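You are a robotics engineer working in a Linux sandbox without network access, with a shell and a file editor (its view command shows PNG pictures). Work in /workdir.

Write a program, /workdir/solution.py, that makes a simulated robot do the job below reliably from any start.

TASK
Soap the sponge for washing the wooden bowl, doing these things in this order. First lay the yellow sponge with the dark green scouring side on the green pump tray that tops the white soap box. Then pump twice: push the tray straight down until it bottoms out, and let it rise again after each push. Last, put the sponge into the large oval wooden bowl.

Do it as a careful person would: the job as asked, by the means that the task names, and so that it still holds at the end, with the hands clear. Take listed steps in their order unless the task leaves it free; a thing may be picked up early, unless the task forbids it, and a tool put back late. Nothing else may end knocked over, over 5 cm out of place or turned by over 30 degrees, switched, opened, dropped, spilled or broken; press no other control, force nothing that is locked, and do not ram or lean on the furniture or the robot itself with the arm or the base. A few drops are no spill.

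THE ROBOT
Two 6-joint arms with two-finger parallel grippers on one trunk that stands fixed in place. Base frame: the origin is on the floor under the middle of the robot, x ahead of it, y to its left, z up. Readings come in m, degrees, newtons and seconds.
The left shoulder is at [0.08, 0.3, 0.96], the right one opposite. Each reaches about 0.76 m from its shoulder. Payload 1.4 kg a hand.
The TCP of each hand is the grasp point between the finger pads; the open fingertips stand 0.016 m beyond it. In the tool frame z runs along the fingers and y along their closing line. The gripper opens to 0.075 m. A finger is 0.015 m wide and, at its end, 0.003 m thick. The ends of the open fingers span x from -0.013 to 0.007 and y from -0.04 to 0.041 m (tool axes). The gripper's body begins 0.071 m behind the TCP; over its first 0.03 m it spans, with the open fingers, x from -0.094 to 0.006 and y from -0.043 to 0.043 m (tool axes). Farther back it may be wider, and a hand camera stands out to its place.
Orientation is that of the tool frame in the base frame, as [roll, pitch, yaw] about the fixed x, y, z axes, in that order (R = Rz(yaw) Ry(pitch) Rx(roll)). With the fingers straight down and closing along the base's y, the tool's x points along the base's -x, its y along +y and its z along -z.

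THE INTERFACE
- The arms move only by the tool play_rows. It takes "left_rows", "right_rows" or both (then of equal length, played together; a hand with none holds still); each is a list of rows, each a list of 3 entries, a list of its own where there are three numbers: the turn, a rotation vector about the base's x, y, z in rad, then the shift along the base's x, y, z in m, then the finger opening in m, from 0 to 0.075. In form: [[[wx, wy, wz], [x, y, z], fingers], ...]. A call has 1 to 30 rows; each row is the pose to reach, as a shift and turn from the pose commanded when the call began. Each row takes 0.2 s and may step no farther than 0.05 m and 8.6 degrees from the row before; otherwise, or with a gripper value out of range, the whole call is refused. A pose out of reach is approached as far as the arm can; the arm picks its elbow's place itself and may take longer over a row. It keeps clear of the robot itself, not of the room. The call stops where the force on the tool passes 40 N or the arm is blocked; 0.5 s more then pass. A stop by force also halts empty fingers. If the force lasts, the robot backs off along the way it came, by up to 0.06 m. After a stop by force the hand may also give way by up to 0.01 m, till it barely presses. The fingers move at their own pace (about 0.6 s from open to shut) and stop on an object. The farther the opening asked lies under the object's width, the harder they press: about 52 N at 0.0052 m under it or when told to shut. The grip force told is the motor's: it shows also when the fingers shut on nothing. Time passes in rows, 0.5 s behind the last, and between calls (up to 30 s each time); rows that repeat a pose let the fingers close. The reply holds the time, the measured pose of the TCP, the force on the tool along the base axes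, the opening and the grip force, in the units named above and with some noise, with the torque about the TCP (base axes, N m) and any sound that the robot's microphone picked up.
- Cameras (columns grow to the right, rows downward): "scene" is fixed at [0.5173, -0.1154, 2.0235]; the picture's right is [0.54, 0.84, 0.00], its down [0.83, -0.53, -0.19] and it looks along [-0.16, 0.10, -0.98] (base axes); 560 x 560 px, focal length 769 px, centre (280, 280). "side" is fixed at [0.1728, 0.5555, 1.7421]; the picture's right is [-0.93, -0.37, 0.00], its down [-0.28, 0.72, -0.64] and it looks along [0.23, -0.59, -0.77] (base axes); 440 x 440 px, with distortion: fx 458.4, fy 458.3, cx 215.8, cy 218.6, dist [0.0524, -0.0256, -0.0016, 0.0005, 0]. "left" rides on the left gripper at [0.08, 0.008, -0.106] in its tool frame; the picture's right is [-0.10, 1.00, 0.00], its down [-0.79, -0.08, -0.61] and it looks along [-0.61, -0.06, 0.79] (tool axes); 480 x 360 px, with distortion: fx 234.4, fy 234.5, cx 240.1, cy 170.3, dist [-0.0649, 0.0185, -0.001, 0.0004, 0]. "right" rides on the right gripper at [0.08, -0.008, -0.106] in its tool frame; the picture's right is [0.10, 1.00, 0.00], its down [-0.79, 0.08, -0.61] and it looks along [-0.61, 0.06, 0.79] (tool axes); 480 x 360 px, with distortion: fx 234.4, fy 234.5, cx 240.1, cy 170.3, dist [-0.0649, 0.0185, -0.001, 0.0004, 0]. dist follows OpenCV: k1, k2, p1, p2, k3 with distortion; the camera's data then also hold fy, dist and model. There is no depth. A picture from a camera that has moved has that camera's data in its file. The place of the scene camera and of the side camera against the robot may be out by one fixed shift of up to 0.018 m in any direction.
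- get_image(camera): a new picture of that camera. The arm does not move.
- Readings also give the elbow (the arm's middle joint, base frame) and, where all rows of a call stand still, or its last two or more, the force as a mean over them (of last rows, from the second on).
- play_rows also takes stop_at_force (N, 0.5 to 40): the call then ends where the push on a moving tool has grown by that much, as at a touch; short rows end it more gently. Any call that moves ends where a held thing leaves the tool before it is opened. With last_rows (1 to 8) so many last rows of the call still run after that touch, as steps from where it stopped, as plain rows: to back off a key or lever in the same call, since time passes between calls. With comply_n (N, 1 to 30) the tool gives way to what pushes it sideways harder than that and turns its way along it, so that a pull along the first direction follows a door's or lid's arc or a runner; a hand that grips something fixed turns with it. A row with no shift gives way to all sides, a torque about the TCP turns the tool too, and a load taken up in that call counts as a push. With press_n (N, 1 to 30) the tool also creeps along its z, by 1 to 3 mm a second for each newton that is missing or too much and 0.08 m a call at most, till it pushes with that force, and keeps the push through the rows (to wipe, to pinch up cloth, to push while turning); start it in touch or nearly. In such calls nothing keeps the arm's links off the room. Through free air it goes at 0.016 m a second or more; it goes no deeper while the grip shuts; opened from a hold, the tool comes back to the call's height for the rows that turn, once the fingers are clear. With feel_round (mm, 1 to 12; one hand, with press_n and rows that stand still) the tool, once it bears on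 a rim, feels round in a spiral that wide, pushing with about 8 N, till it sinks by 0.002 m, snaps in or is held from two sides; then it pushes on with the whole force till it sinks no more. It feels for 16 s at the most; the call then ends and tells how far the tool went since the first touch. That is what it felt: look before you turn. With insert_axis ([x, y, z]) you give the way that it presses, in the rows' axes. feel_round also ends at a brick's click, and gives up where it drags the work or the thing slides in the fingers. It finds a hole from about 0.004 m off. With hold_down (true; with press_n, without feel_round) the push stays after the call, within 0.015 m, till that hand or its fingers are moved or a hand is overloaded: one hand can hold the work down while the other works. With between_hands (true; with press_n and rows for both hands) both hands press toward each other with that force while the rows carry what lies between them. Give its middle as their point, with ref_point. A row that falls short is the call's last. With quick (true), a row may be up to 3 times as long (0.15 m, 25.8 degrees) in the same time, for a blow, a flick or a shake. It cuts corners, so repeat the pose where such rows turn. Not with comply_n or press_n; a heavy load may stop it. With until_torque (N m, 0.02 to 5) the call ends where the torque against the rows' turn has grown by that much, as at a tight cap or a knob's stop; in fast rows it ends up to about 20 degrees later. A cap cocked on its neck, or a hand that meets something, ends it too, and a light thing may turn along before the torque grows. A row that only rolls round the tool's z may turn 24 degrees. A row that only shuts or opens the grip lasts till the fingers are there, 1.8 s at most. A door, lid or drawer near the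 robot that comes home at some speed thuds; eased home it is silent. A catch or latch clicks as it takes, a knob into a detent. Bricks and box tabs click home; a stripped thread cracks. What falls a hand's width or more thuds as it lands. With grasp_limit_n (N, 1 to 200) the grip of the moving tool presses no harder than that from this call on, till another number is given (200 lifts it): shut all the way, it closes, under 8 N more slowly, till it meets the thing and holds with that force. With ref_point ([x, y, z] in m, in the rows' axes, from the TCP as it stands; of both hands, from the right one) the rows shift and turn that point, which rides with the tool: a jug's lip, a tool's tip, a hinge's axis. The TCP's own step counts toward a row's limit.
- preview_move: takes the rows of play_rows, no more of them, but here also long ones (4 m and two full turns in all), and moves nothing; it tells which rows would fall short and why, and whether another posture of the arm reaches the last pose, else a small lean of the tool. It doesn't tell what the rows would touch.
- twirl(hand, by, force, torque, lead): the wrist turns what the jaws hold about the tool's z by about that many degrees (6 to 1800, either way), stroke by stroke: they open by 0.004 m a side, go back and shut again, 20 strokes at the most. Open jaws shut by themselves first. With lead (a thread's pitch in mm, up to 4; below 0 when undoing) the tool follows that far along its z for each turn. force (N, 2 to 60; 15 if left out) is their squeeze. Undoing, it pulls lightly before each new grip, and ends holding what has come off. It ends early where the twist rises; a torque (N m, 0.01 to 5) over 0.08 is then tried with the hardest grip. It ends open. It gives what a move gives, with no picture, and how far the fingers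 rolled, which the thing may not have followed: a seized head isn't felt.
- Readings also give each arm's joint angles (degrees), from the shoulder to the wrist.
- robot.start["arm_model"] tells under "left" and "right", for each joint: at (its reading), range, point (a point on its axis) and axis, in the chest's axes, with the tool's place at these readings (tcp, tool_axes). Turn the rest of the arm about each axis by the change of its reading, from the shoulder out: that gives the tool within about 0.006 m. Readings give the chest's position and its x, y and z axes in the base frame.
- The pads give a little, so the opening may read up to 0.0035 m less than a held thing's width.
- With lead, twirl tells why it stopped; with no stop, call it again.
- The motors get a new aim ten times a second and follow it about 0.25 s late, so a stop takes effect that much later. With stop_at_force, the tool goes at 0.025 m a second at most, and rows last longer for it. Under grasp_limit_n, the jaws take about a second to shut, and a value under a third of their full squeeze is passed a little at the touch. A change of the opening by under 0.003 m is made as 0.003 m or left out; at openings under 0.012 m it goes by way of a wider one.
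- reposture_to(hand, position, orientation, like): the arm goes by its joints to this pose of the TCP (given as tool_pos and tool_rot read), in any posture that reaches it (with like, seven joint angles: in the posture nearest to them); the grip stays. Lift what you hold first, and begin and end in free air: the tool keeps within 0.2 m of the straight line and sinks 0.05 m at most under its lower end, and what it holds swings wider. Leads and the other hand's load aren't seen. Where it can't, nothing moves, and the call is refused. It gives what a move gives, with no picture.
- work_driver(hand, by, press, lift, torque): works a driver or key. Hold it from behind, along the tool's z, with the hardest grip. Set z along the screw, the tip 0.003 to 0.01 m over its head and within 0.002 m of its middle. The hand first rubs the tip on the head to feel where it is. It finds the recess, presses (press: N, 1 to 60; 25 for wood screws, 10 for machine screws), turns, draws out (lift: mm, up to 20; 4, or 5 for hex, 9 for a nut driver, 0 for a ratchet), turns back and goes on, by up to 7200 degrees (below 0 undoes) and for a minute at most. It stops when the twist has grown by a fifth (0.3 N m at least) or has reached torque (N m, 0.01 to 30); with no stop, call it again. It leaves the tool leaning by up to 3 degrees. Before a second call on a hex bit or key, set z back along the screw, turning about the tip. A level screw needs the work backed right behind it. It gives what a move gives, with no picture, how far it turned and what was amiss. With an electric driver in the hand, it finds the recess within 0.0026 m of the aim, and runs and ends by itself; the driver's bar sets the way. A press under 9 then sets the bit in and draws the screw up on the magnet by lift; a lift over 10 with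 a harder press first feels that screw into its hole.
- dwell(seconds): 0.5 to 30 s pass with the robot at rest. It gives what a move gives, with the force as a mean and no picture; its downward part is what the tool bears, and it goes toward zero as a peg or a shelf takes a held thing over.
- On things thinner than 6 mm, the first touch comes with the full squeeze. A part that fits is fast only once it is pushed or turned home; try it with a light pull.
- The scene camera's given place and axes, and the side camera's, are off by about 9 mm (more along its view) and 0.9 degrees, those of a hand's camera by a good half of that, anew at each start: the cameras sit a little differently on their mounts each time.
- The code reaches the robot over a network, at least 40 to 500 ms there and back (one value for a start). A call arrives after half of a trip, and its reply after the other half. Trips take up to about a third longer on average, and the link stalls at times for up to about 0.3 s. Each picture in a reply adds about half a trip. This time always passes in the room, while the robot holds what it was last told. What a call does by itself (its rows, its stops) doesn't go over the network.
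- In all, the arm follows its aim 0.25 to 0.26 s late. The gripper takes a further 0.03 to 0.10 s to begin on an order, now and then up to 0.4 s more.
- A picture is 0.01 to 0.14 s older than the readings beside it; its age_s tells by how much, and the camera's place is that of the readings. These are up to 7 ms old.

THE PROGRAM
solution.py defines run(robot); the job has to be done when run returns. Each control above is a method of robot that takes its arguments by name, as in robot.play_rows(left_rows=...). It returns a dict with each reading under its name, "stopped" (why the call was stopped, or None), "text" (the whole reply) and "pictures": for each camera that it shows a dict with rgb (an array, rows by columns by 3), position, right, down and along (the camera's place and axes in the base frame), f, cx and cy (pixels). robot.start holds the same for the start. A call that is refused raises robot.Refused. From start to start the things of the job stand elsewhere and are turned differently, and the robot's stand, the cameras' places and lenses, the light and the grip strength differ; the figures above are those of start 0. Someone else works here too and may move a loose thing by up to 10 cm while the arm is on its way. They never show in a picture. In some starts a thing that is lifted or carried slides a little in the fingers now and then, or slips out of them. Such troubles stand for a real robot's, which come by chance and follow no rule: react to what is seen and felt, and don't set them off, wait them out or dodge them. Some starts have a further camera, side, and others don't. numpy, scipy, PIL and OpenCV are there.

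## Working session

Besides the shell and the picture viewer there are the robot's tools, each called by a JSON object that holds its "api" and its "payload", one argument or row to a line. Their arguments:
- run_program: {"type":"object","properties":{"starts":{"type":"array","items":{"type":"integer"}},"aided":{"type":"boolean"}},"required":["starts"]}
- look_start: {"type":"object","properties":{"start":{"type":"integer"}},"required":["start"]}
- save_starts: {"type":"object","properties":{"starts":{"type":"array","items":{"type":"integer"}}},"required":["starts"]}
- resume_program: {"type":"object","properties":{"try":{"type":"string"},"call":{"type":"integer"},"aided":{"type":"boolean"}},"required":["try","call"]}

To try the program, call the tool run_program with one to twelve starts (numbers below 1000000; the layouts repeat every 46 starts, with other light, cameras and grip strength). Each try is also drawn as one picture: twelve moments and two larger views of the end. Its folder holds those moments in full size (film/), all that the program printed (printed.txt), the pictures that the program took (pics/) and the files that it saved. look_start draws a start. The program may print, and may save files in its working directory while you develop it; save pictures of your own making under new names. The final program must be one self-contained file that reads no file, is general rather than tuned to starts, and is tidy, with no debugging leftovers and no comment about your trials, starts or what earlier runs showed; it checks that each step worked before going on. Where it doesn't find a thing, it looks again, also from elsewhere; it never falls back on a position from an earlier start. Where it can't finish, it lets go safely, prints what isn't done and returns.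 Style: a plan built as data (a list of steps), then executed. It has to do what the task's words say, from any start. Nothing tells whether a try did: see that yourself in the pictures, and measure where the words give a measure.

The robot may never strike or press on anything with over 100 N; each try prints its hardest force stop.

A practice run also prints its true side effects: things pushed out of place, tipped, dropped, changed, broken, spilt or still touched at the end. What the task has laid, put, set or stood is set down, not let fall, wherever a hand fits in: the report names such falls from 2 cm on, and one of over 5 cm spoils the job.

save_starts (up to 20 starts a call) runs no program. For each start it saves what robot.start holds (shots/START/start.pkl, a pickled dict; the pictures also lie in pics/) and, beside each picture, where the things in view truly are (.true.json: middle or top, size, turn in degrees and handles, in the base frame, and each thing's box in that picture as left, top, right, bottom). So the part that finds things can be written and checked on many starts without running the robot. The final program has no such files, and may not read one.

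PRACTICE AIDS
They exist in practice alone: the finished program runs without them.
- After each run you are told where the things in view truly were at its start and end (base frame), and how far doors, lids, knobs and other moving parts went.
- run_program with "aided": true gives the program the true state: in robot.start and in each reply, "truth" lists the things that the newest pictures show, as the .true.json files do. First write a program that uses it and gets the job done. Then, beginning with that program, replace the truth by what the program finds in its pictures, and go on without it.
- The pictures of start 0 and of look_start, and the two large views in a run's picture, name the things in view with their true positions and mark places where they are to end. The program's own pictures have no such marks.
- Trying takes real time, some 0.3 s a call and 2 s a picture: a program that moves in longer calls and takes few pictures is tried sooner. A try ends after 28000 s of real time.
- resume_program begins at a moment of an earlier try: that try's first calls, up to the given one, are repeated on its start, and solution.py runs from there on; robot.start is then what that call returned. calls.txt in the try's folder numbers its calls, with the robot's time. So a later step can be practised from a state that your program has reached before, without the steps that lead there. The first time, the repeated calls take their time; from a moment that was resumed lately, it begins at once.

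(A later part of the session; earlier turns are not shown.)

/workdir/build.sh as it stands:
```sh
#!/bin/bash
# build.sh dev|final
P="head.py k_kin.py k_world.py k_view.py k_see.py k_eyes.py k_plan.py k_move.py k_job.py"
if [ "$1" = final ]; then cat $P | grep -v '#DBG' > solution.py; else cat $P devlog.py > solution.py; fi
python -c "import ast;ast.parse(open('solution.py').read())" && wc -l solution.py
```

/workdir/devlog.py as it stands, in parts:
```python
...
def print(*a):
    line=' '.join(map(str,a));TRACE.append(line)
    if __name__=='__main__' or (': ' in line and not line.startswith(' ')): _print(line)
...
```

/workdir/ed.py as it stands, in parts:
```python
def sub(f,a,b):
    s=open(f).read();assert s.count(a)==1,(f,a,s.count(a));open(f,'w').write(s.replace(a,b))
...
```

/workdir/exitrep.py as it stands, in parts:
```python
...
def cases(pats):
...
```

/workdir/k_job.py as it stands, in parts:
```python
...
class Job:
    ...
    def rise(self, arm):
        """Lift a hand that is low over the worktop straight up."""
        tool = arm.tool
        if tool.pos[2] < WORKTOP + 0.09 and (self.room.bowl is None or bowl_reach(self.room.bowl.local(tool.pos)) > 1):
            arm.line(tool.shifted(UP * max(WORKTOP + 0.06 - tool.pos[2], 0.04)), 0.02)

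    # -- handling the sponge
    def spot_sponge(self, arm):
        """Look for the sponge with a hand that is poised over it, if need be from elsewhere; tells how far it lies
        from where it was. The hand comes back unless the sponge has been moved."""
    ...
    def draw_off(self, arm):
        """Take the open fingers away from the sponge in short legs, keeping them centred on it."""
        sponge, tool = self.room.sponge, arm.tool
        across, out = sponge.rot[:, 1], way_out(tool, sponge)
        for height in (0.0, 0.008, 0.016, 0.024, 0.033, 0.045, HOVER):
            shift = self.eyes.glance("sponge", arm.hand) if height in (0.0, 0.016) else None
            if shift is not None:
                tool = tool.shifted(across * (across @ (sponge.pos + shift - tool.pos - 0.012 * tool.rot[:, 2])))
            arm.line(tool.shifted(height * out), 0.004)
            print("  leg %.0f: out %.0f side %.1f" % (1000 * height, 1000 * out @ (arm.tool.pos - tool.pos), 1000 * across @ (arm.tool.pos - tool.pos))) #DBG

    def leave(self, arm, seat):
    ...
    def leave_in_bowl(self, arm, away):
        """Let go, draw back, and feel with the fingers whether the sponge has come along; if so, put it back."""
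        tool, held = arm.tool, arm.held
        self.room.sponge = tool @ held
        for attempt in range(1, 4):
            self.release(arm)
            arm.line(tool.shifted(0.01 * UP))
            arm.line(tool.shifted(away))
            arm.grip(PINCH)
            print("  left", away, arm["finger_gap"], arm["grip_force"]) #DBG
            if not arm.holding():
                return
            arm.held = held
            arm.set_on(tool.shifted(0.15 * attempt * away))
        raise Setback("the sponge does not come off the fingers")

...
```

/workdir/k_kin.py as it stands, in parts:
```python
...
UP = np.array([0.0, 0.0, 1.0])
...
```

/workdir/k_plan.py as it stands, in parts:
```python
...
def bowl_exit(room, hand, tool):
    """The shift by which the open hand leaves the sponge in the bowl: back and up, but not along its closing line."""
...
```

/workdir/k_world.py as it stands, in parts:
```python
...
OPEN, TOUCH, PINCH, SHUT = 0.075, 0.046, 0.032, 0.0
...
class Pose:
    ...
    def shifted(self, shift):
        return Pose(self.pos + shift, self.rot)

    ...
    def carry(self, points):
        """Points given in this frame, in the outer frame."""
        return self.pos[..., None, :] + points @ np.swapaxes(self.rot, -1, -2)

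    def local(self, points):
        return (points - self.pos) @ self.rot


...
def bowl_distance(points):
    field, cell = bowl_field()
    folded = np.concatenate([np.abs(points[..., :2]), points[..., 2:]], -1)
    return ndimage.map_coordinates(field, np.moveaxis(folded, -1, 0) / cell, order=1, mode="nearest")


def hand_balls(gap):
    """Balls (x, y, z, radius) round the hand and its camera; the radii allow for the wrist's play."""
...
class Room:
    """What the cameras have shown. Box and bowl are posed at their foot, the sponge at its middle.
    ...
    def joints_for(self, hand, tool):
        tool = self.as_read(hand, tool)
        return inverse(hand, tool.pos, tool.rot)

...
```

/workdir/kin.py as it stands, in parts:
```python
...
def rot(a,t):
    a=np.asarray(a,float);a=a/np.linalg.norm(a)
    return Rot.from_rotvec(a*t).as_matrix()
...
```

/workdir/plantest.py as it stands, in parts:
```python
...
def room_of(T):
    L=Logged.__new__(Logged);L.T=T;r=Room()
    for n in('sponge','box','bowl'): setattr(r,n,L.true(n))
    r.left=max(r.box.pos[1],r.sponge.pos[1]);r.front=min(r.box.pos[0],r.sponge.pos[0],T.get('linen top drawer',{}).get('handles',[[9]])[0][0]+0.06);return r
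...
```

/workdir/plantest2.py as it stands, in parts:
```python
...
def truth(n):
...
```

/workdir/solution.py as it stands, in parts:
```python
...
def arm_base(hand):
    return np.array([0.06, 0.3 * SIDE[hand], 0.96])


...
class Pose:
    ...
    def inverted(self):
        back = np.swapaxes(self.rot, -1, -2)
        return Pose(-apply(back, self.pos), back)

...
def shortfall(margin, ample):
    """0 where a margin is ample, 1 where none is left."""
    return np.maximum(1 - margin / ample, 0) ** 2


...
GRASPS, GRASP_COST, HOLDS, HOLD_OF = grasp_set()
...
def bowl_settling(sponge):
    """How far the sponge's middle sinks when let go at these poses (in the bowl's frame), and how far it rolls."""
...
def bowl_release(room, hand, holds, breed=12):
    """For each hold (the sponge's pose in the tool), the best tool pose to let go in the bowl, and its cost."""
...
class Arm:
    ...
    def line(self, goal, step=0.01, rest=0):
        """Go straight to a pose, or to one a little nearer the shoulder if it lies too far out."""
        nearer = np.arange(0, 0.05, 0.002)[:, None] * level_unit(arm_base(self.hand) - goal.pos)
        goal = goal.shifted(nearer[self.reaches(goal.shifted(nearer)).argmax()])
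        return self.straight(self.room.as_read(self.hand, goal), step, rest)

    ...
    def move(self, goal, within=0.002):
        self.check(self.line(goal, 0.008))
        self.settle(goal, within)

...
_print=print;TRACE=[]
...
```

```bash
cd /workdir && grep -n LEAST_ELBOW k_kin.py && cat > exit2.py <<'E'
from exitrep import *
B=hand_balls(OPEN)
for d,h,L,js,bowls,tools,M in cases(sys.argv[1:]):
    room=Room();room.bowl=bowls[0];room.misread[h]=M;t=tools[0]
    if np.abs(t.rot[2,1])<0.2: continue
    f=lambda p:1000*(bowl_distance(bowls[0].local(p.carry(B[:,:3])))-B[:,3]).min(-1)
    print(d[5:],'y_z %.2f'%t.rot[2,1],'tilt %.0f'%np.degrees(np.arccos(-t.rot[2,2])),'rest %.0f'%f(t),'chosen',1000*bowl_exit(room,h,t))
    for lift in (0.3,0.6,1.0,1.5,2.5):
      for perp in (1,0.5):
        w=lift*(UP-perp*t.rot[:,1]*t.rot[2,1])-t.rot[:,2];w*=0.07/np.linalg.norm(w)
        s=np.array([0.2,0.4,0.6,0.8,1.0])[:,None];P=Pose(t.pos+s*w,np.broadcast_to(t.rot,(5,3,3)))
        q,sl=room.joints_for(h,P)
        print('   ',lift,perp,1000*w,'clear',f(P),'+10',f(P.shifted(0.01*UP)),'elbow',np.degrees(q[:,2]),np.degrees(room.joints_for(h,P.shifted(0.01*UP))[0][:,2]))
E
OMP_NUM_THREADS=1 python exit2.py '042*' '035_start100' '036_start106' '034_start92' '035_start105'
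```

```text
12:LEAST_ELBOW = np.radians(27)  # straighter than this, the arm moves erratically and misreads forces
034_start92 y_z 0.41 tilt 44 rest 9 chosen [-32. -16.  60.]
    0.3 1 [-41. -10.  55.] clear [ 8.  4.  6. 11. 15.] +10 [12. 10. 15. 19. 24.] elbow [36. 38. 40. 42. 43.] [30. 33. 35. 36. 38.]
    0.3 0.5 [-40.  -7.  57.] clear [ 8.  6.  7. 13. 17.] +10 [12. 12. 16. 20. 27.] elbow [35. 37. 39. 40. 41.] [29. 31. 33. 34. 35.]
    0.6 1 [-37. -13.  58.] clear [ 8.  6.  8. 14. 19.] +10 [12. 12. 17. 22. 28.] elbow [35. 36. 38. 38. 38.] [28. 30. 31. 32. 32.]
    0.6 0.5 [-34.  -8.  60.] clear [ 9.  8. 11. 18. 23.] +10 [13. 14. 19. 25. 32.] elbow [34. 35. 35. 35. 34.] [27. 27. 27. 26. 25.]
    1.0 1 [-32. -16.  60.] clear [ 9.  8. 10. 17. 22.] +10 [13. 14. 19. 25. 31.] elbow [34. 34. 35. 34. 33.] [26. 27. 27. 26. 24.]
    1.0 0.5 [-29.  -9.  63.] clear [10. 10. 14. 21. 27.] +10 [14. 16. 22. 29. 36.] elbow [32. 32. 30. 28. 25.] [24. 22. 17. 14. 14.]
    1.5 1 [-28. -19.  61.] clear [10.  9. 12. 19. 25.] +10 [14. 15. 20. 27. 33.] elbow [33. 32. 32. 30. 28.] [25. 24. 22. 15. 14.]
    1.5 0.5 [-24. -10.  65.] clear [11. 12. 16. 24. 31.] +10 [15. 18. 24. 32. 39.] elbow [31. 29. 25. 18. 14.] [21. 14. 14. 14. 14.]
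    2.5 1 [-23. -21.  63.] clear [10. 10. 14. 21. 27.] +10 [14. 16. 22. 29. 36.] elbow [32. 30. 28. 24. 14.] [23. 18. 14. 14. 14.]
    2.5 0.5 [-19. -11.  66.] clear [12. 14. 19. 27. 35.] +10 [16. 19. 26. 36. 43.] elbow [29. 24. 14. 14. 14.] [16. 14. 14. 14. 14.]
035_start100 y_z 0.46 tilt 54 rest -2 chosen [-44. -13.  53.]
    0.3 1 [-50.  -9.  48.] clear [-3. -3. -3. -5. -1.] +10 [3. 6. 2. 3. 9.] elbow [42. 46. 50. 53. 55.] [37. 42. 46. 49. 52.]
    0.3 0.5 [-48.  -6.  50.] clear [-3. -2. -1. -3.  1.] +10 [ 3.  7.  4.  5. 11.] elbow [41. 45. 49. 51. 54.] [37. 41. 45. 48. 50.]
    0.6 1 [-44. -13.  53.] clear [-2. -1.  1. -1.  4.] +10 [ 4.  8.  5.  7. 14.] elbow [40. 44. 47. 49. 51.] [36. 40. 43. 45. 47.]
    0.6 0.5 [-42.  -8.  56.] clear [-1.  1.  3.  3.  8.] +10 [ 5. 10.  8. 11. 18.] elbow [40. 42. 45. 47. 48.] [35. 38. 41. 43. 44.]
    1.0 1 [-38. -17.  56.] clear [-0.  2.  4.  3.  9.] +10 [ 6. 10.  8. 11. 18.] elbow [39. 42. 44. 45. 47.] [35. 37. 40. 41. 42.]
    1.0 0.5 [-35.  -9.  60.] clear [ 0.  4.  8.  8. 14.] +10 [ 7. 12. 12. 16. 23.] elbow [38. 40. 41. 42. 42.] [33. 35. 36. 37. 37.]
    1.5 1 [-33. -20.  58.] clear [ 1.  4.  6.  6. 12.] +10 [ 7. 12. 11. 14. 21.] elbow [38. 40. 41. 42. 42.] [33. 35. 36. 37. 37.]
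    1.5 0.5 [-29. -11.  63.] clear [ 2.  6. 11. 13. 19.] +10 [ 8. 14. 16. 20. 28.] elbow [37. 37. 37. 37. 36.] [32. 32. 31. 30. 29.]
    2.5 1 [-27. -23.  60.] clear [ 2.  6.  9. 10. 15.] +10 [ 8. 14. 14. 17. 24.] elbow [37. 37. 38. 37. 37.] [32. 32. 32. 31. 30.]
    2.5 0.5 [-22. -12.  65.] clear [ 3.  8. 15. 18. 24.] +10 [ 9. 17. 20. 25. 33.] elbow [35. 34. 32. 29. 25.] [29. 27. 23. 14. 14.]
035_start105 y_z 0.39 tilt 44 rest 3 chosen [-39. -16.  56.]
    0.3 1 [-39. -16.  56.] clear [12. 10.  7.  9. 14.] +10 [16. 14. 14. 18. 22.] elbow [31. 33. 35. 37. 37.] [21. 25. 28. 30. 30.]
    0.3 0.5 [-39. -13.  57.] clear [12. 11.  9. 11. 16.] +10 [16. 15. 15. 20. 24.] elbow [30. 33. 34. 35. 36.] [20. 24. 26. 28. 28.]
    0.6 1 [-34. -18.  58.] clear [13. 11. 10. 13. 19.] +10 [15. 15. 16. 21. 26.] elbow [29. 30. 31. 30. 30.] [14. 18. 18. 16. 14.]
    0.6 0.5 [-33. -13.  60.] clear [13. 13. 12. 16. 23.] +10 [15. 17. 19. 24. 30.] elbow [28. 29. 28. 27. 25.] [14. 14. 14. 14. 14.]
    1.0 1 [-29. -20.  61.] clear [12. 13. 12. 15. 22.] +10 [14. 17. 18. 24. 29.] elbow [27. 26. 25. 21. 14.] [14. 14. 14. 14. 14.]
    1.0 0.5 [-27. -13.  63.] clear [13. 15. 15. 20. 27.] +10 [14. 19. 22. 28. 35.] elbow [26. 23. 18. 14. 14.] [14. 14. 14. 14. 14.]
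    1.5 1 [-24. -22.  62.] clear [12. 14. 13. 17. 25.] +10 [13. 18. 20. 25. 32.] elbow [25. 22. 14. 14. 14.] [14. 14. 14. 14. 14.]
    1.5 0.5 [-22. -13.  65.] clear [12. 17. 18. 22. 30.] +10 [13. 21. 24. 30. 39.] elbow [23. 14. 14. 14. 14.] [14. 14. 14. 14. 14.]
    2.5 1 [-19. -23.  63.] clear [11. 15. 15. 19. 27.] +10 [12. 19. 21. 27. 35.] elbow [23. 14. 14. 14. 14.] [14. 14. 14. 14. 14.]
    2.5 0.5 [-17. -13.  67.] clear [11. 16. 20. 26. 34.] +10 [12. 20. 26. 33. 43.] elbow [19. 14. 14. 14. 14.] [14. 14. 14. 14. 14.]
036_start106 y_z 0.29 tilt 48 rest -5 chosen [-33.  -7.  62.]
    0.3 1 [-44.   0.  54.] clear [-3. -1.  4.  9. 14.] +10 [ 4.  9. 12. 17. 22.] elbow [37. 39. 40. 41. 42.] [31. 33. 35. 36. 36.]
    0.3 0.5 [-43.   2.  55.] clear [-2. -0.  5. 10. 15.] +10 [ 4.  9. 13. 18. 23.] elbow [36. 38. 39. 40. 40.] [30. 32. 33. 34. 34.]
    0.6 1 [-38.  -4.  59.] clear [-1.  2.  8. 14. 19.] +10 [ 5. 11. 16. 22. 28.] elbow [36. 36. 37. 37. 36.] [29. 30. 30. 30. 29.]
    0.6 0.5 [-37.   0.  60.] clear [-1.  3.  9. 15. 21.] +10 [ 5. 12. 17. 24. 30.] elbow [35. 35. 35. 34. 33.] [28. 28. 27. 25. 22.]
    1.0 1 [-33.  -7.  62.] clear [ 0.  4. 12. 18. 25.] +10 [ 6. 13. 19. 27. 34.] elbow [34. 34. 33. 32. 30.] [27. 27. 25. 22. 14.]
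    1.0 0.5 [-30.  -2.  63.] clear [ 1.  5. 13. 20. 27.] +10 [ 7. 14. 21. 29. 36.] elbow [33. 32. 30. 27. 21.] [26. 23. 14. 14. 14.]
    1.5 1 [-28. -10.  64.] clear [ 1.  6. 14. 21. 29.] +10 [ 7. 14. 22. 30. 37.] elbow [33. 32. 30. 27. 22.] [26. 23. 16. 14. 14.]
    1.5 0.5 [-25.  -4.  65.] clear [ 2.  7. 16. 23. 32.] +10 [ 8. 15. 24. 32. 40.] elbow [32. 29. 25. 14. 14.] [23. 14. 14. 14. 14.]
    2.5 1 [-22. -13.  65.] clear [ 2.  7. 17. 24. 34.] +10 [ 8. 16. 24. 33. 42.] elbow [32. 30. 25. 16. 14.] [24. 14. 14. 14. 14.]
    2.5 0.5 [-19.  -5.  67.] clear [ 3.  9. 19. 27. 37.] +10 [ 9. 17. 26. 36. 45.] elbow [31. 25. 14. 14. 14.] [20. 14. 14. 14. 14.]
042_start238 y_z 0.36 tilt 50 rest -3 chosen [-33. -15.  60.]
    0.3 1 [-45.  -9.  53.] clear [-1. -3. -5.  0.  4.] +10 [ 4.  1.  3.  8. 13.] elbow [39. 43. 46. 48. 50.] [35. 39. 42. 44. 46.]
    0.3 0.5 [-45.  -6.  54.] clear [-0. -2. -4.  2.  6.] +10 [ 5.  2.  4. 10. 15.] elbow [39. 42. 45. 47. 49.] [34. 38. 41. 43. 45.]
    0.6 1 [-39. -12.  57.] clear [ 1. -2. -2.  4.  9.] +10 [ 5.  3.  6. 12. 18.] elbow [38. 40. 42. 44. 45.] [33. 36. 38. 39. 40.]
    0.6 0.5 [-38.  -7.  58.] clear [ 1. -0.  0.  6. 12.] +10 [ 6.  4.  8. 15. 21.] elbow [37. 39. 41. 42. 43.] [32. 34. 36. 37. 37.]
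    1.0 1 [-33. -15.  60.] clear [ 2. -0.  0.  7. 13.] +10 [ 6.  4.  8. 16. 22.] elbow [37. 38. 39. 39. 39.] [31. 33. 33. 34. 33.]
    1.0 0.5 [-31.  -9.  62.] clear [ 3.  2.  4. 10. 18.] +10 [ 7.  7. 11. 20. 26.] elbow [36. 36. 36. 36. 35.] [30. 30. 30. 29. 28.]
    1.5 1 [-28. -17.  62.] clear [ 2.  1.  2. 10. 16.] +10 [ 6.  6. 10. 19. 25.] elbow [35. 36. 35. 35. 33.] [30. 29. 29. 27. 25.]
    1.5 0.5 [-26.  -9.  64.] clear [ 4.  4.  6. 14. 22.] +10 [ 8.  9. 14. 23. 30.] elbow [34. 34. 32. 30. 27.] [28. 26. 23. 16. 14.]
    2.5 1 [-22. -20.  64.] clear [ 3.  3.  5. 12. 19.] +10 [ 7.  8. 12. 21. 28.] elbow [34. 33. 31. 28. 23.] [28. 25. 20. 14. 14.]
    2.5 0.5 [-19. -10.  66.] clear [ 5.  6.  9. 17. 27.] +10 [ 9. 11. 17. 26. 35.] elbow [33. 30. 25. 14. 14.] [26. 19. 14. 14. 14.]
042_start244 y_z 0.42 tilt 46 rest -3 chosen [-34. -14.  59.]
    0.3 1 [-44.  -7.  54.] clear [ -4.  -7. -10.  -3.  -1.] +10 [ 1. -3. -1.  4.  9.] elbow [38. 41. 43. 45. 46.] [33. 36. 38. 40. 42.]
    0.3 0.5 [-42.  -4.  56.] clear [-3. -6. -8. -1.  2.] +10 [ 1. -2.  0.  6. 11.] elbow [38. 40. 42. 43. 44.] [32. 35. 37. 38. 39.]
    0.6 1 [-39. -11.  57.] clear [-3. -5. -7.  0.  4.] +10 [ 1. -1.  1.  7. 13.] elbow [37. 39. 41. 42. 43.] [32. 34. 36. 37. 37.]
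    0.6 0.5 [-37.  -6.  59.] clear [-2. -3. -4.  3.  8.] +10 [ 2.  0.  4. 11. 16.] elbow [36. 37. 38. 38. 38.] [30. 32. 32. 32. 31.]
    1.0 1 [-34. -14.  59.] clear [-2. -4. -5.  2.  7.] +10 [ 2.  0.  3. 10. 16.] elbow [37. 38. 38. 39. 39.] [31. 32. 32. 33. 32.]
    1.0 0.5 [-31.  -7.  62.] clear [-1. -1. -1.  6. 13.] +10 [ 3.  3.  7. 15. 21.] elbow [35. 35. 34. 33. 31.] [29. 28. 26. 24. 19.]
    1.5 1 [-30. -17.  61.] clear [-1. -3. -3.  4. 10.] +10 [ 3.  2.  5. 13. 19.] elbow [36. 36. 36. 36. 35.] [30. 30. 29. 28. 27.]
    1.5 0.5 [-26.  -9.  64.] clear [ 0.  0.  2.  9. 17.] +10 [ 4.  4.  9. 18. 25.] elbow [34. 33. 30. 27. 22.] [27. 24. 18. 14. 14.]
    2.5 1 [-25. -20.  62.] clear [-0. -1. -0.  6. 13.] +10 [ 3.  3.  7. 16. 21.] elbow [35. 34. 33. 32. 30.] [28. 27. 25. 21. 14.]
    2.5 0.5 [-21. -10.  66.] clear [ 1.  2.  5. 12. 21.] +10 [ 5.  7. 12. 21. 29.] elbow [33. 29. 25. 14. 14.] [25. 15. 14. 14. 14.]
```

```bash
cd /workdir && cat bowltab.py; echo ----; cat bowlw.py; echo ----; cat ed.py; cat rimgap.py
```

```text
import sys
ids=list(map(int,sys.argv[1:])) or range(46);sys.argv=sys.argv[:1]
exec(open('plantest.py').read().split("if __name__=='__main__':\n  for")[0])
g=HOLDS.inverted();rows=[]
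for i in ids:
    r=room_of(truth(i))
    tools,c=bowl_release(r,'right',HOLDS);k=(c+np.array([GRASP_COST[HOLD_OF==j].min() for j in range(len(c))])).argmin()
    t3,c3=bowl_release(r,'right',HOLDS[k][None],60);s=r.bowl.inverted()@t3[0]@HOLDS[k];d,ro=bowl_settling(s);e=bowl_exit(r,'right',t3[0])
    q=np.degrees(r.joints_for('right',t3[0])[0]).round().astype(int)
    rows.append((np.linalg.norm((r.bowl.pos-arm_base('right'))[:2]),'%2d y%3.0f c%4.1f t%3.0f b%3.0f drop %2.0f z %2.0f r %.2f ax %.2f tz %.2f yz %.2f roll %.2f up %.2f'%(i,np.degrees(r.bowl.yaw)%180,c3[0],np.degrees(np.arcsin(g.rot[k,0,2])),-1000*g.pos[k,0],1000*d,1000*s.pos[2]-27,bowl_reach(s.pos),s.rot[2,0],t3[0].rot[2,2],t3[0].rot[2,1],ro,e[2]/0.07)))
for d,l in sorted(rows): print('%.3f'%d,l)
----
import sys
ids=list(map(int,sys.argv[1:])) or range(46);sys.argv=sys.argv[:1]
exec(open('plantest.py').read().split("if __name__=='__main__':\n  for")[0])
import solution as S
base=S.bowl_cost
def make(w):
    def cost(room,tool,held):
        b=hand_balls(OPEN)[4:10]
        g=(bowl_distance((room.bowl.inverted()@tool).carry(b[:,:3]))-b[:,3]).min(-1)
        return base(room,tool,held)+w*np.maximum(1-g/0.015,0)**2
    return cost
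rows=[]
for i in ids:
    r=room_of(truth(i));o='%2d'%i
    for w in (0,4):
        S.bowl_cost=make(w)
        tools,c=S.bowl_release(r,'right',HOLDS);k=(c+np.array([GRASP_COST[HOLD_OF==j].min() for j in range(len(c))])).argmin()
        t3,c3=S.bowl_release(r,'right',HOLDS[k][None],60);s=r.bowl.inverted()@t3[0]@HOLDS[k];d,ro=bowl_settling(s)
        b=hand_balls(OPEN)[4:10];g=(bowl_distance((r.bowl.inverted()@t3[0]).carry(b[:,:3]))-b[:,3]).min()
        o+=' | c%4.1f drop %2.0f z %2.0f ax %5.2f gap %2.0f'%(c3[0],1000*d,1000*s.pos[2],s.rot[2,0],1000*g)
    _print('%.3f'%np.linalg.norm((r.bowl.pos-arm_base('right'))[:2]),o,flush=True)
----
def sub(f,a,b):
    s=open(f).read();assert s.count(a)==1,(f,a,s.count(a));open(f,'w').write(s.replace(a,b))
def between(f,a,b,new):
    s=open(f).read();i=s.index(a);j=s.index(b,i) if b else len(s);open(f,'w').write(s[:i]+new+s[j:])
import glob,pickle,sys,numpy as np
import solution as S
from solution import *
import builtins
pr=builtins.print
for d in sorted(sum([glob.glob(f'runs/{p}') for p in sys.argv[1:]],[])):
    try: L=pickle.load(open(d+'/log.pkl','rb'));tr=open(d+'/trace.txt').read().split('\n')
    except Exception: continue
    ks=[k for k,l in enumerate(tr) if l.startswith('bowl [')]
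    if not ks or 'truth' not in L[0][2]: continue
    k=ks[-1];rel=[l for l in tr[k:] if ' release ' in l]
    i=int(rel[0].split()[0]);hand={'l':'left','r':'right'}[rel[0].split()[2]]
    def th(i,n):
        while True:
            t=[t for t in L[i][2].get('truth',[]) if t['name']==n]
            if t: return t[0]
            i-=1
    t=th(i,'wooden dough bowl');bowl=Pose(np.array(t['centre'][:2]+[0.91]),turn(2,np.radians(t['yaw'])))
    j=i
    while L[j][0]!='play_rows': j-=1
    r=L[j][2];read=Pose(np.array(r[hand+'_tool_pos']),Rotation.from_euler('xyz',r[hand+'_tool_rot'],degrees=True).as_matrix())
    mis=[e[1]['mis'] for e in L[:i] if e[0]=='saw' and 'mis' in e[1]][-1]
    v=[e for e in L[:i] if e[0]=='saw']
    b=hand_balls(OPEN)
    tool=read.shifted(-0.006*UP)
    g=bowl_distance(bowl.local(tool.carry(b[:,:3])))-b[:,3]
    pr(d[5:],(g*1000).round().astype(int)[:16], (g[16:].min()*1000).round())
```

```bash
cd /workdir && python - <<'E'
from ed import *
sub('k_job.py','''        """Take the open fingers away from the sponge in short legs, keeping them centred on it."""
        sponge, tool = self.room.sponge, arm.tool
''','''        """Take the open fingers away from the sponge in short legs, keeping them centred on it; tells their way."""
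        sponge, tool, way = self.room.sponge, arm.tool, []
''')
sub('k_job.py','''            arm.line(tool.shifted(height * out), 0.004)
            print("  leg %.0f: out %.0f side %.1f" % (1000 * height, 1000 * out @ (arm.tool.pos - tool.pos), 1000 * across @ (arm.tool.pos - tool.pos))) #DBG
''','''            way.append(tool.shifted(height * out))
            arm.line(way[-1], 0.004)
            print("  leg %.0f: out %.0f side %.1f" % (1000 * height, 1000 * out @ (arm.tool.pos - tool.pos), 1000 * across @ (arm.tool.pos - tool.pos))) #DBG
        return way
''')
sub('k_job.py','''        tool = arm.tool
        for attempt in range(3):
            room.sponge, room.misread[arm.hand] = seat, misread
            if attempt:
                arm.move(tool, 0.003)
            self.draw_off(arm)
''','''        way = []
        for attempt in range(3):
            room.sponge, room.misread[arm.hand] = seat, misread
            for tool in reversed(way):
                arm.move(tool, 0.003)
                print("  back", (1000 * (arm.tool.pos - tool.pos) @ seat.rot).round(1)) #DBG
            way = self.draw_off(arm)
''')
sub('k_job.py','''            arm.line(tool.shifted(0.01 * UP))
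            arm.line(tool.shifted(away))
''','''            for share in (0.0, 0.25, 0.55, 1.0):
                arm.line(tool.shifted(0.01 * UP + share * away))
''')
E
./build.sh dev; head -30 plantest.py
cat > bowlw2.py <<'E'
import sys
ids=list(map(int,sys.argv[1:])) or range(46);sys.argv=sys.argv[:1]
exec(open('plantest.py').read().split("if __name__=='__main__':\n  for")[0])
import solution as S
base=S.bowl_cost;b=hand_balls(OPEN)[4:10]
def gap(room,tool): return (bowl_distance((room.bowl.inverted()@tool).carry(b[:,:3]))-b[:,3]).min(-1)
def outgap(room,tool): return np.min([gap(room,tool.shifted(k*(0.6*UP-tool.rot[...,2]))) for k in (0.015,0.028)],0)
def make(w):
    def cost(room,tool,held):
        g=gap(room,tool)
        return base(room,tool,held)+w*(shortfall(np.minimum(g,outgap(room,tool)),0.015)-shortfall(g,0.015))
    return cost
for i in ids:
    r=room_of(truth(i));o='%2d'%i
    for w in (0,3):
        S.bowl_cost=make(w)
        tools,c=S.bowl_release(r,'right',HOLDS);k=(c+np.array([GRASP_COST[HOLD_OF==j].min() for j in range(len(c))])).argmin()
        t3,c3=S.bowl_release(r,'right',HOLDS[k][None],60);s=r.bowl.inverted()@t3[0]@HOLDS[k];d,ro=bowl_settling(s)
        o+=' | c%4.1f drop %2.0f z %2.0f ax %5.2f yz %5.2f gap %2.0f out %2.0f'%(c3[0],1000*d,1000*s.pos[2],s.rot[2,0],t3[0].rot[2,1],1000*gap(r,t3[0]),1000*outgap(r,t3[0]))
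    _print('%.3f'%np.linalg.norm((r.bowl.pos-arm_base('right'))[:2]),o,flush=True)
E
export OMP_NUM_THREADS=1; time python bowlw2.py | sort
```

```text
1829 solution.py
import sys,time
from kin import load,truth
exec(open('solution.py').read())
def room_of(T):
    L=Logged.__new__(Logged);L.T=T;r=Room()
    for n in('sponge','box','bowl'): setattr(r,n,L.true(n))
    r.left=max(r.box.pos[1],r.sponge.pos[1]);r.front=min(r.box.pos[0],r.sponge.pos[0],T.get('linen top drawer',{}).get('handles',[[9]])[0][0]+0.06);return r
if __name__=='__main__':
  for i in map(int,sys.argv[1:]):
    r=room_of(truth(i));t=time.time()
    tools,c=bowl_release(r,'right',HOLDS);t1=time.time();cl=bowl_release(r,'left',HOLDS)[1];t2=time.time();k=c.argmin()
    t3,c3=bowl_release(r,'right',HOLDS[k][None],60)
    g=HOLDS.inverted()
    print(i,r.bowl.pos[:2],'cost %.1f %.1f left %.1f'%(c[k],c3[0],cl.min()),'tilt %.0f back %.0f drop %.0f'%(np.degrees(np.arcsin(g.rot[k,0,2])),-1000*g.pos[k,0],1000*bowl_drop(r.bowl.inverted()@t3[0]@HOLDS[k])),'%.1f %.1f %.1f'%(t1-t,t2-t1,time.time()-t2),'sweep',[np.round(sweep(r,h)[0],1) for h in HANDS])
0.508 43 | c 0.2 drop  6 z 35 ax  0.16 yz  0.04 gap 26 out 38 | c 0.2 drop  6 z 35 ax  0.16 yz  0.04 gap 26 out 38
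0.535 39 | c 0.4 drop  6 z 39 ax  0.38 yz -0.00 gap 26 out 36 | c 0.4 drop  6 z 39 ax  0.38 yz -0.00 gap 26 out 36
0.536 24 | c 0.3 drop  6 z 36 ax  0.14 yz -0.01 gap 27 out 36 | c 0.3 drop  6 z 36 ax  0.14 yz -0.01 gap 27 out 36
0.552 25 | c 0.5 drop  6 z 44 ax -0.05 yz  0.04 gap 21 out 23 | c 0.5 drop  6 z 44 ax -0.05 yz  0.04 gap 21 out 23
0.553  9 | c 0.7 drop  6 z 42 ax  0.44 yz  0.01 gap 25 out 32 | c 0.7 drop  6 z 42 ax  0.44 yz  0.01 gap 25 out 32
0.554 20 | c 0.7 drop  5 z 37 ax  0.21 yz -0.04 gap 25 out 32 | c 0.7 drop  5 z 37 ax  0.21 yz -0.04 gap 25 out 32
0.588  3 | c 1.0 drop  2 z 45 ax -0.39 yz -0.05 gap 14 out 18 | c 1.0 drop  2 z 45 ax -0.39 yz -0.05 gap 14 out 18
0.616 28 | c 1.2 drop  6 z 42 ax  0.00 yz -0.06 gap 11 out 14 | c 1.2 drop  6 z 42 ax  0.00 yz -0.06 gap 11 out 14
0.628  4 | c 1.6 drop  6 z 43 ax  0.02 yz -0.00 gap 14 out 12 | c 1.7 drop  6 z 43 ax -0.01 yz  0.08 gap 13 out 12
0.642 17 | c 2.4 drop  2 z 45 ax -0.26 yz -0.10 gap  8 out 11 | c 2.3 drop  2 z 45 ax -0.25 yz -0.12 gap  9 out 11
0.646 30 | c 2.6 drop  6 z 40 ax  0.08 yz  0.08 gap 14 out 11 | c 2.7 drop  6 z 40 ax  0.06 yz  0.00 gap 15 out 12
0.659 42 | c 3.7 drop  6 z 46 ax -0.02 yz -0.09 gap  8 out 10 | c 3.7 drop  6 z 46 ax -0.02 yz -0.09 gap  8 out 10
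0.662 23 | c 4.9 drop 11 z 43 ax  0.30 yz  0.04 gap 15 out 11 | c 5.2 drop 11 z 43 ax  0.29 yz  0.06 gap 15 out 12
0.664 36 | c 5.3 drop  5 z 47 ax -0.14 yz -0.29 gap  6 out  8 | c 3.9 drop  6 z 45 ax -0.11 yz -0.12 gap  6 out  6
0.671 19 | c 5.4 drop  7 z 48 ax -0.01 yz  0.07 gap  5 out  7 | c 5.3 drop  6 z 49 ax -0.18 yz  0.22 gap  5 out  5
0.674 10 | c 8.1 drop 17 z 58 ax  0.98 yz -0.00 gap 19 out 16 | c 8.3 drop 17 z 58 ax  0.98 yz  0.01 gap 18 out 15
0.674 14 | c 9.1 drop 11 z 55 ax -0.09 yz -0.06 gap  4 out  6 | c 9.1 drop 10 z 56 ax -0.12 yz -0.06 gap  6 out  7
0.676 13 | c 6.0 drop  6 z 47 ax -0.01 yz -0.17 gap  6 out  7 | c 5.6 drop  7 z 47 ax  0.01 yz -0.14 gap  6 out  7
0.678 37 | c 7.9 drop 17 z 58 ax  0.99 yz -0.00 gap 15 out 16 | c 7.9 drop 17 z 58 ax  0.99 yz -0.00 gap 15 out 16
0.683 35 | c 7.0 drop  5 z 47 ax -0.21 yz  0.40 gap  5 out  6 | c 7.1 drop  3 z 45 ax -0.20 yz  0.39 gap  3 out  4
0.686 45 | c 8.4 drop 17 z 58 ax  0.98 yz -0.01 gap 21 out 16 | c 7.4 drop 17 z 58 ax  0.98 yz  0.00 gap 18 out 20
0.693 11 | c10.0 drop 19 z 58 ax  0.99 yz -0.00 gap 13 out 20 | c10.0 drop 19 z 58 ax  0.99 yz -0.00 gap 13 out 20
0.697  0 | c10.6 drop 20 z 59 ax  1.00 yz  0.01 gap 13 out 21 | c10.1 drop 20 z 59 ax  0.99 yz -0.01 gap 13 out 20
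0.700 34 | c10.9 drop 19 z 59 ax  0.98 yz  0.05 gap 11 out 19 | c10.9 drop 19 z 59 ax  0.98 yz  0.05 gap 11 out 19
0.703 18 | c12.3 drop 19 z 58 ax  0.99 yz -0.00 gap  7 out 17 | c12.3 drop 19 z 58 ax  0.99 yz -0.00 gap  7 out 17
0.704  1 | c10.8 drop 20 z 59 ax  1.00 yz -0.02 gap 12 out 20 | c10.8 drop 20 z 59 ax  1.00 yz -0.02 gap 12 out 20
0.707 33 | c 8.3 drop 17 z 58 ax  0.99 yz -0.00 gap 16 out 16 | c 8.3 drop 17 z 58 ax  0.99 yz -0.00 gap 14 out 17
0.712 21 | c 8.3 drop 17 z 58 ax  0.99 yz -0.02 gap 13 out 16 | c 8.2 drop 17 z 58 ax  0.99 yz -0.00 gap 14 out 17
0.712 38 | c 9.2 drop 17 z 58 ax  1.00 yz  0.01 gap 18 out 16 | c 9.2 drop 17 z 58 ax  1.00 yz -0.00 gap 13 out 13
0.714  8 | c10.3 drop 19 z 58 ax  0.99 yz -0.00 gap 12 out 19 | c10.3 drop 19 z 59 ax  0.98 yz  0.08 gap 12 out 17
0.715 32 | c 9.0 drop 18 z 58 ax  1.00 yz  0.02 gap 11 out 13 | c 9.1 drop 18 z 59 ax  1.00 yz  0.03 gap 12 out 14
0.716  5 | c 9.3 drop 17 z 58 ax  1.00 yz -0.00 gap 13 out 14 | c 9.2 drop 17 z 58 ax  0.99 yz  0.01 gap 12 out 14
0.719  2 | c10.9 drop 22 z 59 ax  1.00 yz -0.06 gap 12 out 18 | c10.9 drop 22 z 59 ax  1.00 yz -0.06 gap 12 out 18
0.723 29 | c 8.9 drop 17 z 58 ax  0.99 yz -0.02 gap 11 out 14 | c 8.9 drop 17 z 58 ax  0.99 yz -0.02 gap 11 out 14
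0.726 44 | c 9.1 drop 18 z 59 ax  1.00 yz  0.03 gap 11 out 14 | c 9.3 drop 17 z 58 ax  1.00 yz  0.01 gap 10 out 13
0.727 15 | c 9.6 drop 18 z 59 ax  0.99 yz -0.08 gap 12 out 15 | c 9.6 drop 18 z 59 ax  1.00 yz -0.05 gap 13 out 13
0.732 26 | c 9.5 drop 18 z 59 ax  1.00 yz  0.03 gap 13 out 14 | c 9.6 drop 17 z 58 ax  1.00 yz  0.01 gap 16 out 15
0.735  7 | c 9.7 drop 18 z 59 ax  0.99 yz -0.04 gap 10 out 12 | c 9.7 drop 18 z 59 ax  0.99 yz -0.04 gap 10 out 12
0.738  6 | c10.0 drop 18 z 59 ax  1.00 yz  0.05 gap 13 out 13 | c 9.8 drop 18 z 59 ax  0.99 yz  0.01 gap 13 out 13
0.742 31 | c10.9 drop 18 z 59 ax  1.00 yz  0.06 gap  9 out 13 | c10.9 drop 18 z 59 ax  1.00 yz  0.06 gap  9 out 13
0.744 40 | c13.6 drop 21 z 62 ax  0.98 yz  0.01 gap  8 out 10 | c13.5 drop 20 z 61 ax  0.98 yz -0.00 gap  6 out  9
0.745 16 | c10.4 drop 18 z 59 ax  0.99 yz -0.05 gap  9 out 11 | c10.1 drop 18 z 59 ax  0.99 yz -0.06 gap 12 out 12
0.745 41 | c15.8 drop 24 z 61 ax  0.99 yz  0.03 gap  3 out  8 | c15.8 drop 24 z 61 ax  0.99 yz  0.03 gap  3 out  8
0.754 12 | c17.4 drop 23 z 64 ax  1.00 yz -0.01 gap  0 out  7 | c17.4 drop 23 z 64 ax  1.00 yz -0.01 gap  0 out  7
0.757 22 | c18.9 drop 26 z 67 ax  1.00 yz  0.01 gap  0 out  7 | c18.9 drop 26 z 67 ax  1.00 yz  0.01 gap  0 out  7
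0.760 27 | c18.7 drop 30 z 71 ax  0.99 yz  0.01 gap  5 out 11 | c18.7 drop 30 z 71 ax  0.99 yz  0.01 gap  5 out 11
real	3m26.708s
user	3m21.545s
sys	0m4.874s
```

{"api": "run_program", "payload": {
  "starts": [244,238,100,106,89,80,104,114],
  "aided": true
}}

```text
start 244: the program ran to its end; ended at 226 s after 133 calls; force stops 0; side effects: none; picture: runs/043_start244/film.png
truly, at the start (base frame, m): sponge middle [0.467, -0.037, 0.926]; washing-up soap caddy middle [0.542, 0.137, 0.93], turned 46.0 degrees; soap caddy tray middle [0.542, 0.137, 0.954], slid to -0.0 (shut 0.0, open 0.008); wooden dough bowl middle [0.72, -0.164, 0.962], turned -8.0 degrees; linen top drawer middle [0.603, -0.106, 0.755], slid to 0.0 (shut 0.0, open 0.43); sink cupboard right door middle [0.409, 0.351, 0.512], turned to 0.0 degrees (shut 0.0, open 105.0)
truly, at the end (base frame, m): sponge middle [0.634, -0.141, 0.951]; washing-up soap caddy middle [0.542, 0.137, 0.93], turned 46.0 degrees; soap caddy tray middle [0.542, 0.137, 0.954], slid to -0.0 (shut 0.0, open 0.008); wooden dough bowl middle [0.699, -0.153, 0.962], turned 6.0 degrees
truly, parts that move: soap caddy tray slides from 0 (shut) to 8 (open) mm: -0 at the start, -0 to 8 on the way, -0 at the end; linen top drawer slides from 0 (shut) to 430 (open) mm: 0 at the start, 0 to 0 on the way, 0 at the end; sink cupboard right door turns from 0 (shut) to 105 (open) degrees: 0 at the start, 0 to 0 on the way, 0 at the end; linen middle drawer slides from 0 (shut) to 430 (open) mm: 0 at the start, 0 to 0 on the way, 0 at the end; kitchen tap lever turns from 0 (shut) to 48 (open) degrees: -0 at the start, -0 to -0 on the way, -0 at the end; second splashback socket switch turns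 from -7 (shut) to 7 (open) degrees: 7 at the start, 7 to 7 on the way, 7 at the end; splashback socket switch turns from -7 (shut) to 7 (open) degrees: -7 at the start, -7 to -7 on the way, -7 at the end
Done: the sponge is soaped and lies in the bowl.
tray peaks [8.0, 8.0]

start 238: the program ran to its end; ended at 224 s after 134 calls; force stops 0; side effects: none; picture: runs/043_start238/film.png
truly, at the start (base frame, m): sponge middle [0.421, -0.05, 0.926]; washing-up soap caddy middle [0.543, 0.074, 0.93], turned 61.0 degrees; soap caddy tray middle [0.543, 0.074, 0.954], slid to -0.0 (shut 0.0, open 0.008); wooden dough bowl middle [0.766, -0.192, 0.962], turned -171.0 degrees; linen top drawer middle [0.603, -0.106, 0.755], slid to 0.0 (shut 0.0, open 0.43); sink cupboard right door middle [0.409, 0.351, 0.512], turned to 0.0 degrees (shut 0.0, open 105.0)
truly, at the end (base frame, m): sponge middle [0.725, -0.163, 0.953]; washing-up soap caddy middle [0.543, 0.074, 0.93], turned 61.0 degrees; soap caddy tray middle [0.543, 0.074, 0.954], slid to -0.0 (shut 0.0, open 0.008); wooden dough bowl middle [0.764, -0.193, 0.962], turned -170.0 degrees
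truly, parts that move: soap caddy tray slides from 0 (shut) to 8 (open) mm: -0 at the start, -0 to 8 on the way, -0 at the end; linen top drawer slides from 0 (shut) to 430 (open) mm: 0 at the start, 0 to 0 on the way, 0 at the end; sink cupboard right door turns from 0 (shut) to 105 (open) degrees: 0 at the start, 0 to 0 on the way, 0 at the end; second splashback socket switch turns from -7 (shut) to 7 (open) degrees: 7 at the start, 7 to 7 on the way, 7 at the end; splashback socket switch turns from -7 (shut) to 7 (open) degrees: -7 at the start, -7 to -7 on the way, -7 at the end
Done: the sponge is soaped and lies in the bowl.
tray peaks [8.0, 8.0, 2.3]

start 100: the program ran to its end; ended at 203 s after 121 calls; force stops 0; side effects: sponge was let fall 2 cm into its place; picture: runs/043_start100/film.png
truly, at the start (base frame, m): sponge middle [0.421, -0.05, 0.926]; washing-up soap caddy middle [0.543, 0.074, 0.93], turned 61.0 degrees; soap caddy tray middle [0.543, 0.074, 0.954], slid to -0.0 (shut 0.0, open 0.008); wooden dough bowl middle [0.766, -0.192, 0.962], turned -171.0 degrees; linen top drawer middle [0.603, -0.106, 0.755], slid to 0.0 (shut 0.0, open 0.43); sink cupboard right door middle [0.409, 0.351, 0.512], turned to 0.0 degrees (shut 0.0, open 105.0)
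truly, at the end (base frame, m): sponge middle [0.704, -0.196, 0.946]; washing-up soap caddy middle [0.543, 0.074, 0.93], turned 61.0 degrees; soap caddy tray middle [0.543, 0.074, 0.954], slid to -0.0 (shut 0.0, open 0.008); wooden dough bowl middle [0.766, -0.192, 0.962], turned -171.0 degrees
truly, parts that move: soap caddy tray slides from 0 (shut) to 8 (open) mm: -0 at the start, -0 to 8 on the way, -0 at the end; linen top drawer slides from 0 (shut) to 430 (open) mm: 0 at the start, 0 to 0 on the way, 0 at the end; sink cupboard right door turns from 0 (shut) to 105 (open) degrees: 0 at the start, 0 to 0 on the way, 0 at the end; second splashback socket switch turns from -7 (shut) to 7 (open) degrees: 7 at the start, 7 to 7 on the way, 7 at the end; splashback socket switch turns from -7 (shut) to 7 (open) degrees: -7 at the start, -7 to -7 on the way, -7 at the end
Done: the sponge is soaped and lies in the bowl.
tray peaks [8.0, 8.0, 2.4]

start 106: the program ran to its end; ended at 272 s after 173 calls; force stops 0; side effects: none; picture: runs/043_start106/film.png
truly, at the start (base frame, m): sponge middle [0.467, -0.037, 0.926]; washing-up soap caddy middle [0.542, 0.137, 0.93], turned 46.0 degrees; soap caddy tray middle [0.542, 0.137, 0.954], slid to -0.0 (shut 0.0, open 0.008); wooden dough bowl middle [0.72, -0.164, 0.962], turned -8.0 degrees; linen top drawer middle [0.603, -0.106, 0.755], slid to 0.0 (shut 0.0, open 0.43); sink cupboard right door middle [0.409, 0.351, 0.512], turned to 0.0 degrees (shut 0.0, open 105.0)
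truly, at the end (base frame, m): sponge middle [0.669, -0.134, 0.948]; washing-up soap caddy middle [0.542, 0.137, 0.93], turned 46.0 degrees; soap caddy tray middle [0.542, 0.137, 0.954], slid to -0.0 (shut 0.0, open 0.008); wooden dough bowl middle [0.712, -0.157, 0.962], turned 0.0 degrees
truly, parts that move: soap caddy tray slides from 0 (shut) to 8 (open) mm: -0 at the start, -0 to 8 on the way, -0 at the end; linen top drawer slides from 0 (shut) to 430 (open) mm: 0 at the start, 0 to 0 on the way, 0 at the end; sink cupboard right door turns from 0 (shut) to 105 (open) degrees: 0 at the start, 0 to 0 on the way, 0 at the end; linen middle drawer slides from 0 (shut) to 430 (open) mm: 0 at the start, 0 to 0 on the way, 0 at the end; kitchen tap lever turns from 0 (shut) to 48 (open) degrees: -0 at the start, -0 to -0 on the way, -0 at the end; second splashback socket switch turns from -7 (shut) to 7 (open) degrees: 7 at the start, 7 to 7 on the way, 7 at the end; splashback socket switch turns from -7 (shut) to 7 (open) degrees: -7 at the start, -7 to -7 on the way, -7 at the end
Done: the sponge is soaped and lies in the bowl.
tray peaks [8.0, 8.0, 1.6]

start 89: the program ran to its end; ended at 212 s after 125 calls; force stops 0; side effects: none; picture: runs/043_start89/film.png
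truly, at the start (base frame, m): sponge middle [0.451, -0.048, 0.926]; washing-up soap caddy middle [0.528, 0.143, 0.93], turned -138.0 degrees; soap caddy tray middle [0.528, 0.143, 0.954], slid to -0.0 (shut 0.0, open 0.008); wooden dough bowl middle [0.567, -0.275, 0.962], turned 165.0 degrees
truly, at the end (base frame, m): sponge middle [0.495, -0.265, 0.952]; washing-up soap caddy middle [0.528, 0.143, 0.93], turned -138.0 degrees; soap caddy tray middle [0.528, 0.143, 0.954], slid to -0.0 (shut 0.0, open 0.008); wooden dough bowl middle [0.567, -0.275, 0.962], turned 165.0 degrees
truly, parts that move: soap caddy tray slides from 0 (shut) to 8 (open) mm: -0 at the start, -0 to 8 on the way, -0 at the end; linen top drawer slides from 0 (shut) to 430 (open) mm: 0 at the start, 0 to 0 on the way, 0 at the end; linen middle drawer slides from 0 (shut) to 430 (open) mm: 0 at the start, 0 to 0 on the way, 0 at the end; kitchen tap lever turns from 0 (shut) to 48 (open) degrees: -0 at the start, -0 to -0 on the way, -0 at the end
Done: the sponge is soaped and lies in the bowl.
tray peaks [8.0, 8.0, 2.5]

start 80: the program ran to its end; ended at 281 s after 149 calls; force stops 0; side effects: none; picture: runs/043_start80/film.png
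truly, at the start (base frame, m): sponge middle [0.37, -0.115, 0.926]; washing-up soap caddy middle [0.511, 0.079, 0.93], turned -116.0 degrees; soap caddy tray middle [0.511, 0.079, 0.954], slid to -0.0 (shut 0.0, open 0.008); wooden dough bowl middle [0.754, -0.207, 0.962], turned 5.0 degrees; linen top drawer middle [0.553, -0.156, 0.755], slid to 0.0 (shut 0.0, open 0.43); sink cupboard right door middle [0.359, 0.301, 0.512], turned to 0.0 degrees (shut 0.0, open 105.0); terracotta bowl middle [0.858, 0.06, 0.953], turned -90.0 degrees
truly, at the end (base frame, m): sponge middle [0.674, -0.199, 0.954]; washing-up soap caddy middle [0.511, 0.079, 0.93], turned -116.0 degrees; soap caddy tray middle [0.511, 0.079, 0.954], slid to -0.0 (shut 0.0, open 0.008); wooden dough bowl middle [0.748, -0.203, 0.962], turned 11.0 degrees
truly, parts that move: soap caddy tray slides from 0 (shut) to 8 (open) mm: -0 at the start, -0 to 8 on the way, -0 at the end; linen top drawer slides from 0 (shut) to 430 (open) mm: 0 at the start, 0 to 0 on the way, 0 at the end; sink cupboard right door turns from 0 (shut) to 105 (open) degrees: 0 at the start, 0 to 0 on the way, 0 at the end; kitchen tap lever turns from 0 (shut) to 48 (open) degrees: -0 at the start, -0 to -0 on the way, -0 at the end; splashback socket switch turns from -7 (shut) to 7 (open) degrees: -7 at the start, -7 to -7 on the way, -7 at the end; second splashback socket switch turns from -7 (shut) to 7 (open) degrees: 7 at the start, 7 to 7 on the way, 7 at the end
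Done: the sponge is soaped and lies in the bowl.
tray peaks [8.0, 8.0, 8.0, 2.6]

start 104: the program ran to its end; ended at 267 s after 172 calls; force stops 0; side effects: none; picture: runs/043_start104/film.png
truly, at the start (base frame, m): sponge middle [0.573, -0.012, 0.926]; washing-up soap caddy middle [0.552, 0.157, 0.932], turned -77.0 degrees; soap caddy tray middle [0.552, 0.156, 0.955], slid to -0.0 (shut 0.0, open 0.008); wooden dough bowl middle [0.811, -0.234, 0.962], turned -78.0 degrees; linen top drawer middle [0.603, -0.106, 0.755], slid to 0.0 (shut 0.0, open 0.43); sink cupboard right door middle [0.409, 0.351, 0.512], turned to 0.0 degrees (shut 0.0, open 105.0)
truly, at the end (base frame, m): sponge middle [0.78, -0.217, 0.969]; washing-up soap caddy middle [0.552, 0.156, 0.932], turned -77.0 degrees; soap caddy tray middle [0.552, 0.156, 0.955], slid to -0.0 (shut 0.0, open 0.008); wooden dough bowl middle [0.811, -0.234, 0.962], turned -78.0 degrees
truly, parts that move: soap caddy tray slides from 0 (shut) to 8 (open) mm: -0 at the start, -0 to 8 on the way, -0 at the end; linen top drawer slides from 0 (shut) to 430 (open) mm: 0 at the start, 0 to 0 on the way, 0 at the end; sink cupboard right door turns from 0 (shut) to 105 (open) degrees: 0 at the start, 0 to 0 on the way, 0 at the end; linen middle drawer slides from 0 (shut) to 430 (open) mm: 0 at the start, 0 to 0 on the way, 0 at the end; kitchen tap lever turns from 0 (shut) to 48 (open) degrees: -0 at the start, -0 to -0 on the way, -0 at the end; splashback socket switch turns from -7 (shut) to 7 (open) degrees: -7 at the start, -7 to -7 on the way, -7 at the end; second splashback socket switch turns from -7 (shut) to 7 (open) degrees: 7 at the start, 7 to 7 on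 the way, 7 at the end
Done: the sponge is soaped and lies in the bowl.
tray peaks [8.0, 8.0, 2.5]

start 114: the program ran to its end; ended at 195 s after 108 calls; force stops 0; side effects: none; picture: runs/043_start114/film.png
truly, at the start (base frame, m): sponge middle [0.398, -0.096, 0.926]; washing-up soap caddy middle [0.377, 0.098, 0.93], turned -73.0 degrees; soap caddy tray middle [0.377, 0.098, 0.954], slid to -0.0 (shut 0.0, open 0.008); wooden dough bowl middle [0.817, -0.283, 0.962], turned -83.0 degrees; linen top drawer middle [0.553, -0.156, 0.755], slid to 0.0 (shut 0.0, open 0.43)
truly, at the end (base frame, m): sponge middle [0.806, -0.263, 0.969]; washing-up soap caddy middle [0.377, 0.098, 0.93], turned -73.0 degrees; soap caddy tray middle [0.377, 0.098, 0.954], slid to -0.0 (shut 0.0, open 0.008); wooden dough bowl middle [0.816, -0.283, 0.962], turned -83.0 degrees
truly, parts that move: soap caddy tray slides from 0 (shut) to 8 (open) mm: -0 at the start, -0 to 8 on the way, -0 at the end; linen top drawer slides from 0 (shut) to 430 (open) mm: 0 at the start, 0 to 0 on the way, 0 at the end; kitchen tap lever turns from 0 (shut) to 48 (open) degrees: -0 at the start, -0 to -0 on the way, -0 at the end; second splashback socket switch turns from -7 (shut) to 7 (open) degrees: 7 at the start, 7 to 7 on the way, 7 at the end; splashback socket switch turns from -7 (shut) to 7 (open) degrees: -7 at the start, -7 to -7 on the way, -7 at the end
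Done: the sponge is soaped and lies in the bowl.
tray peaks [8.0, 8.0]
```

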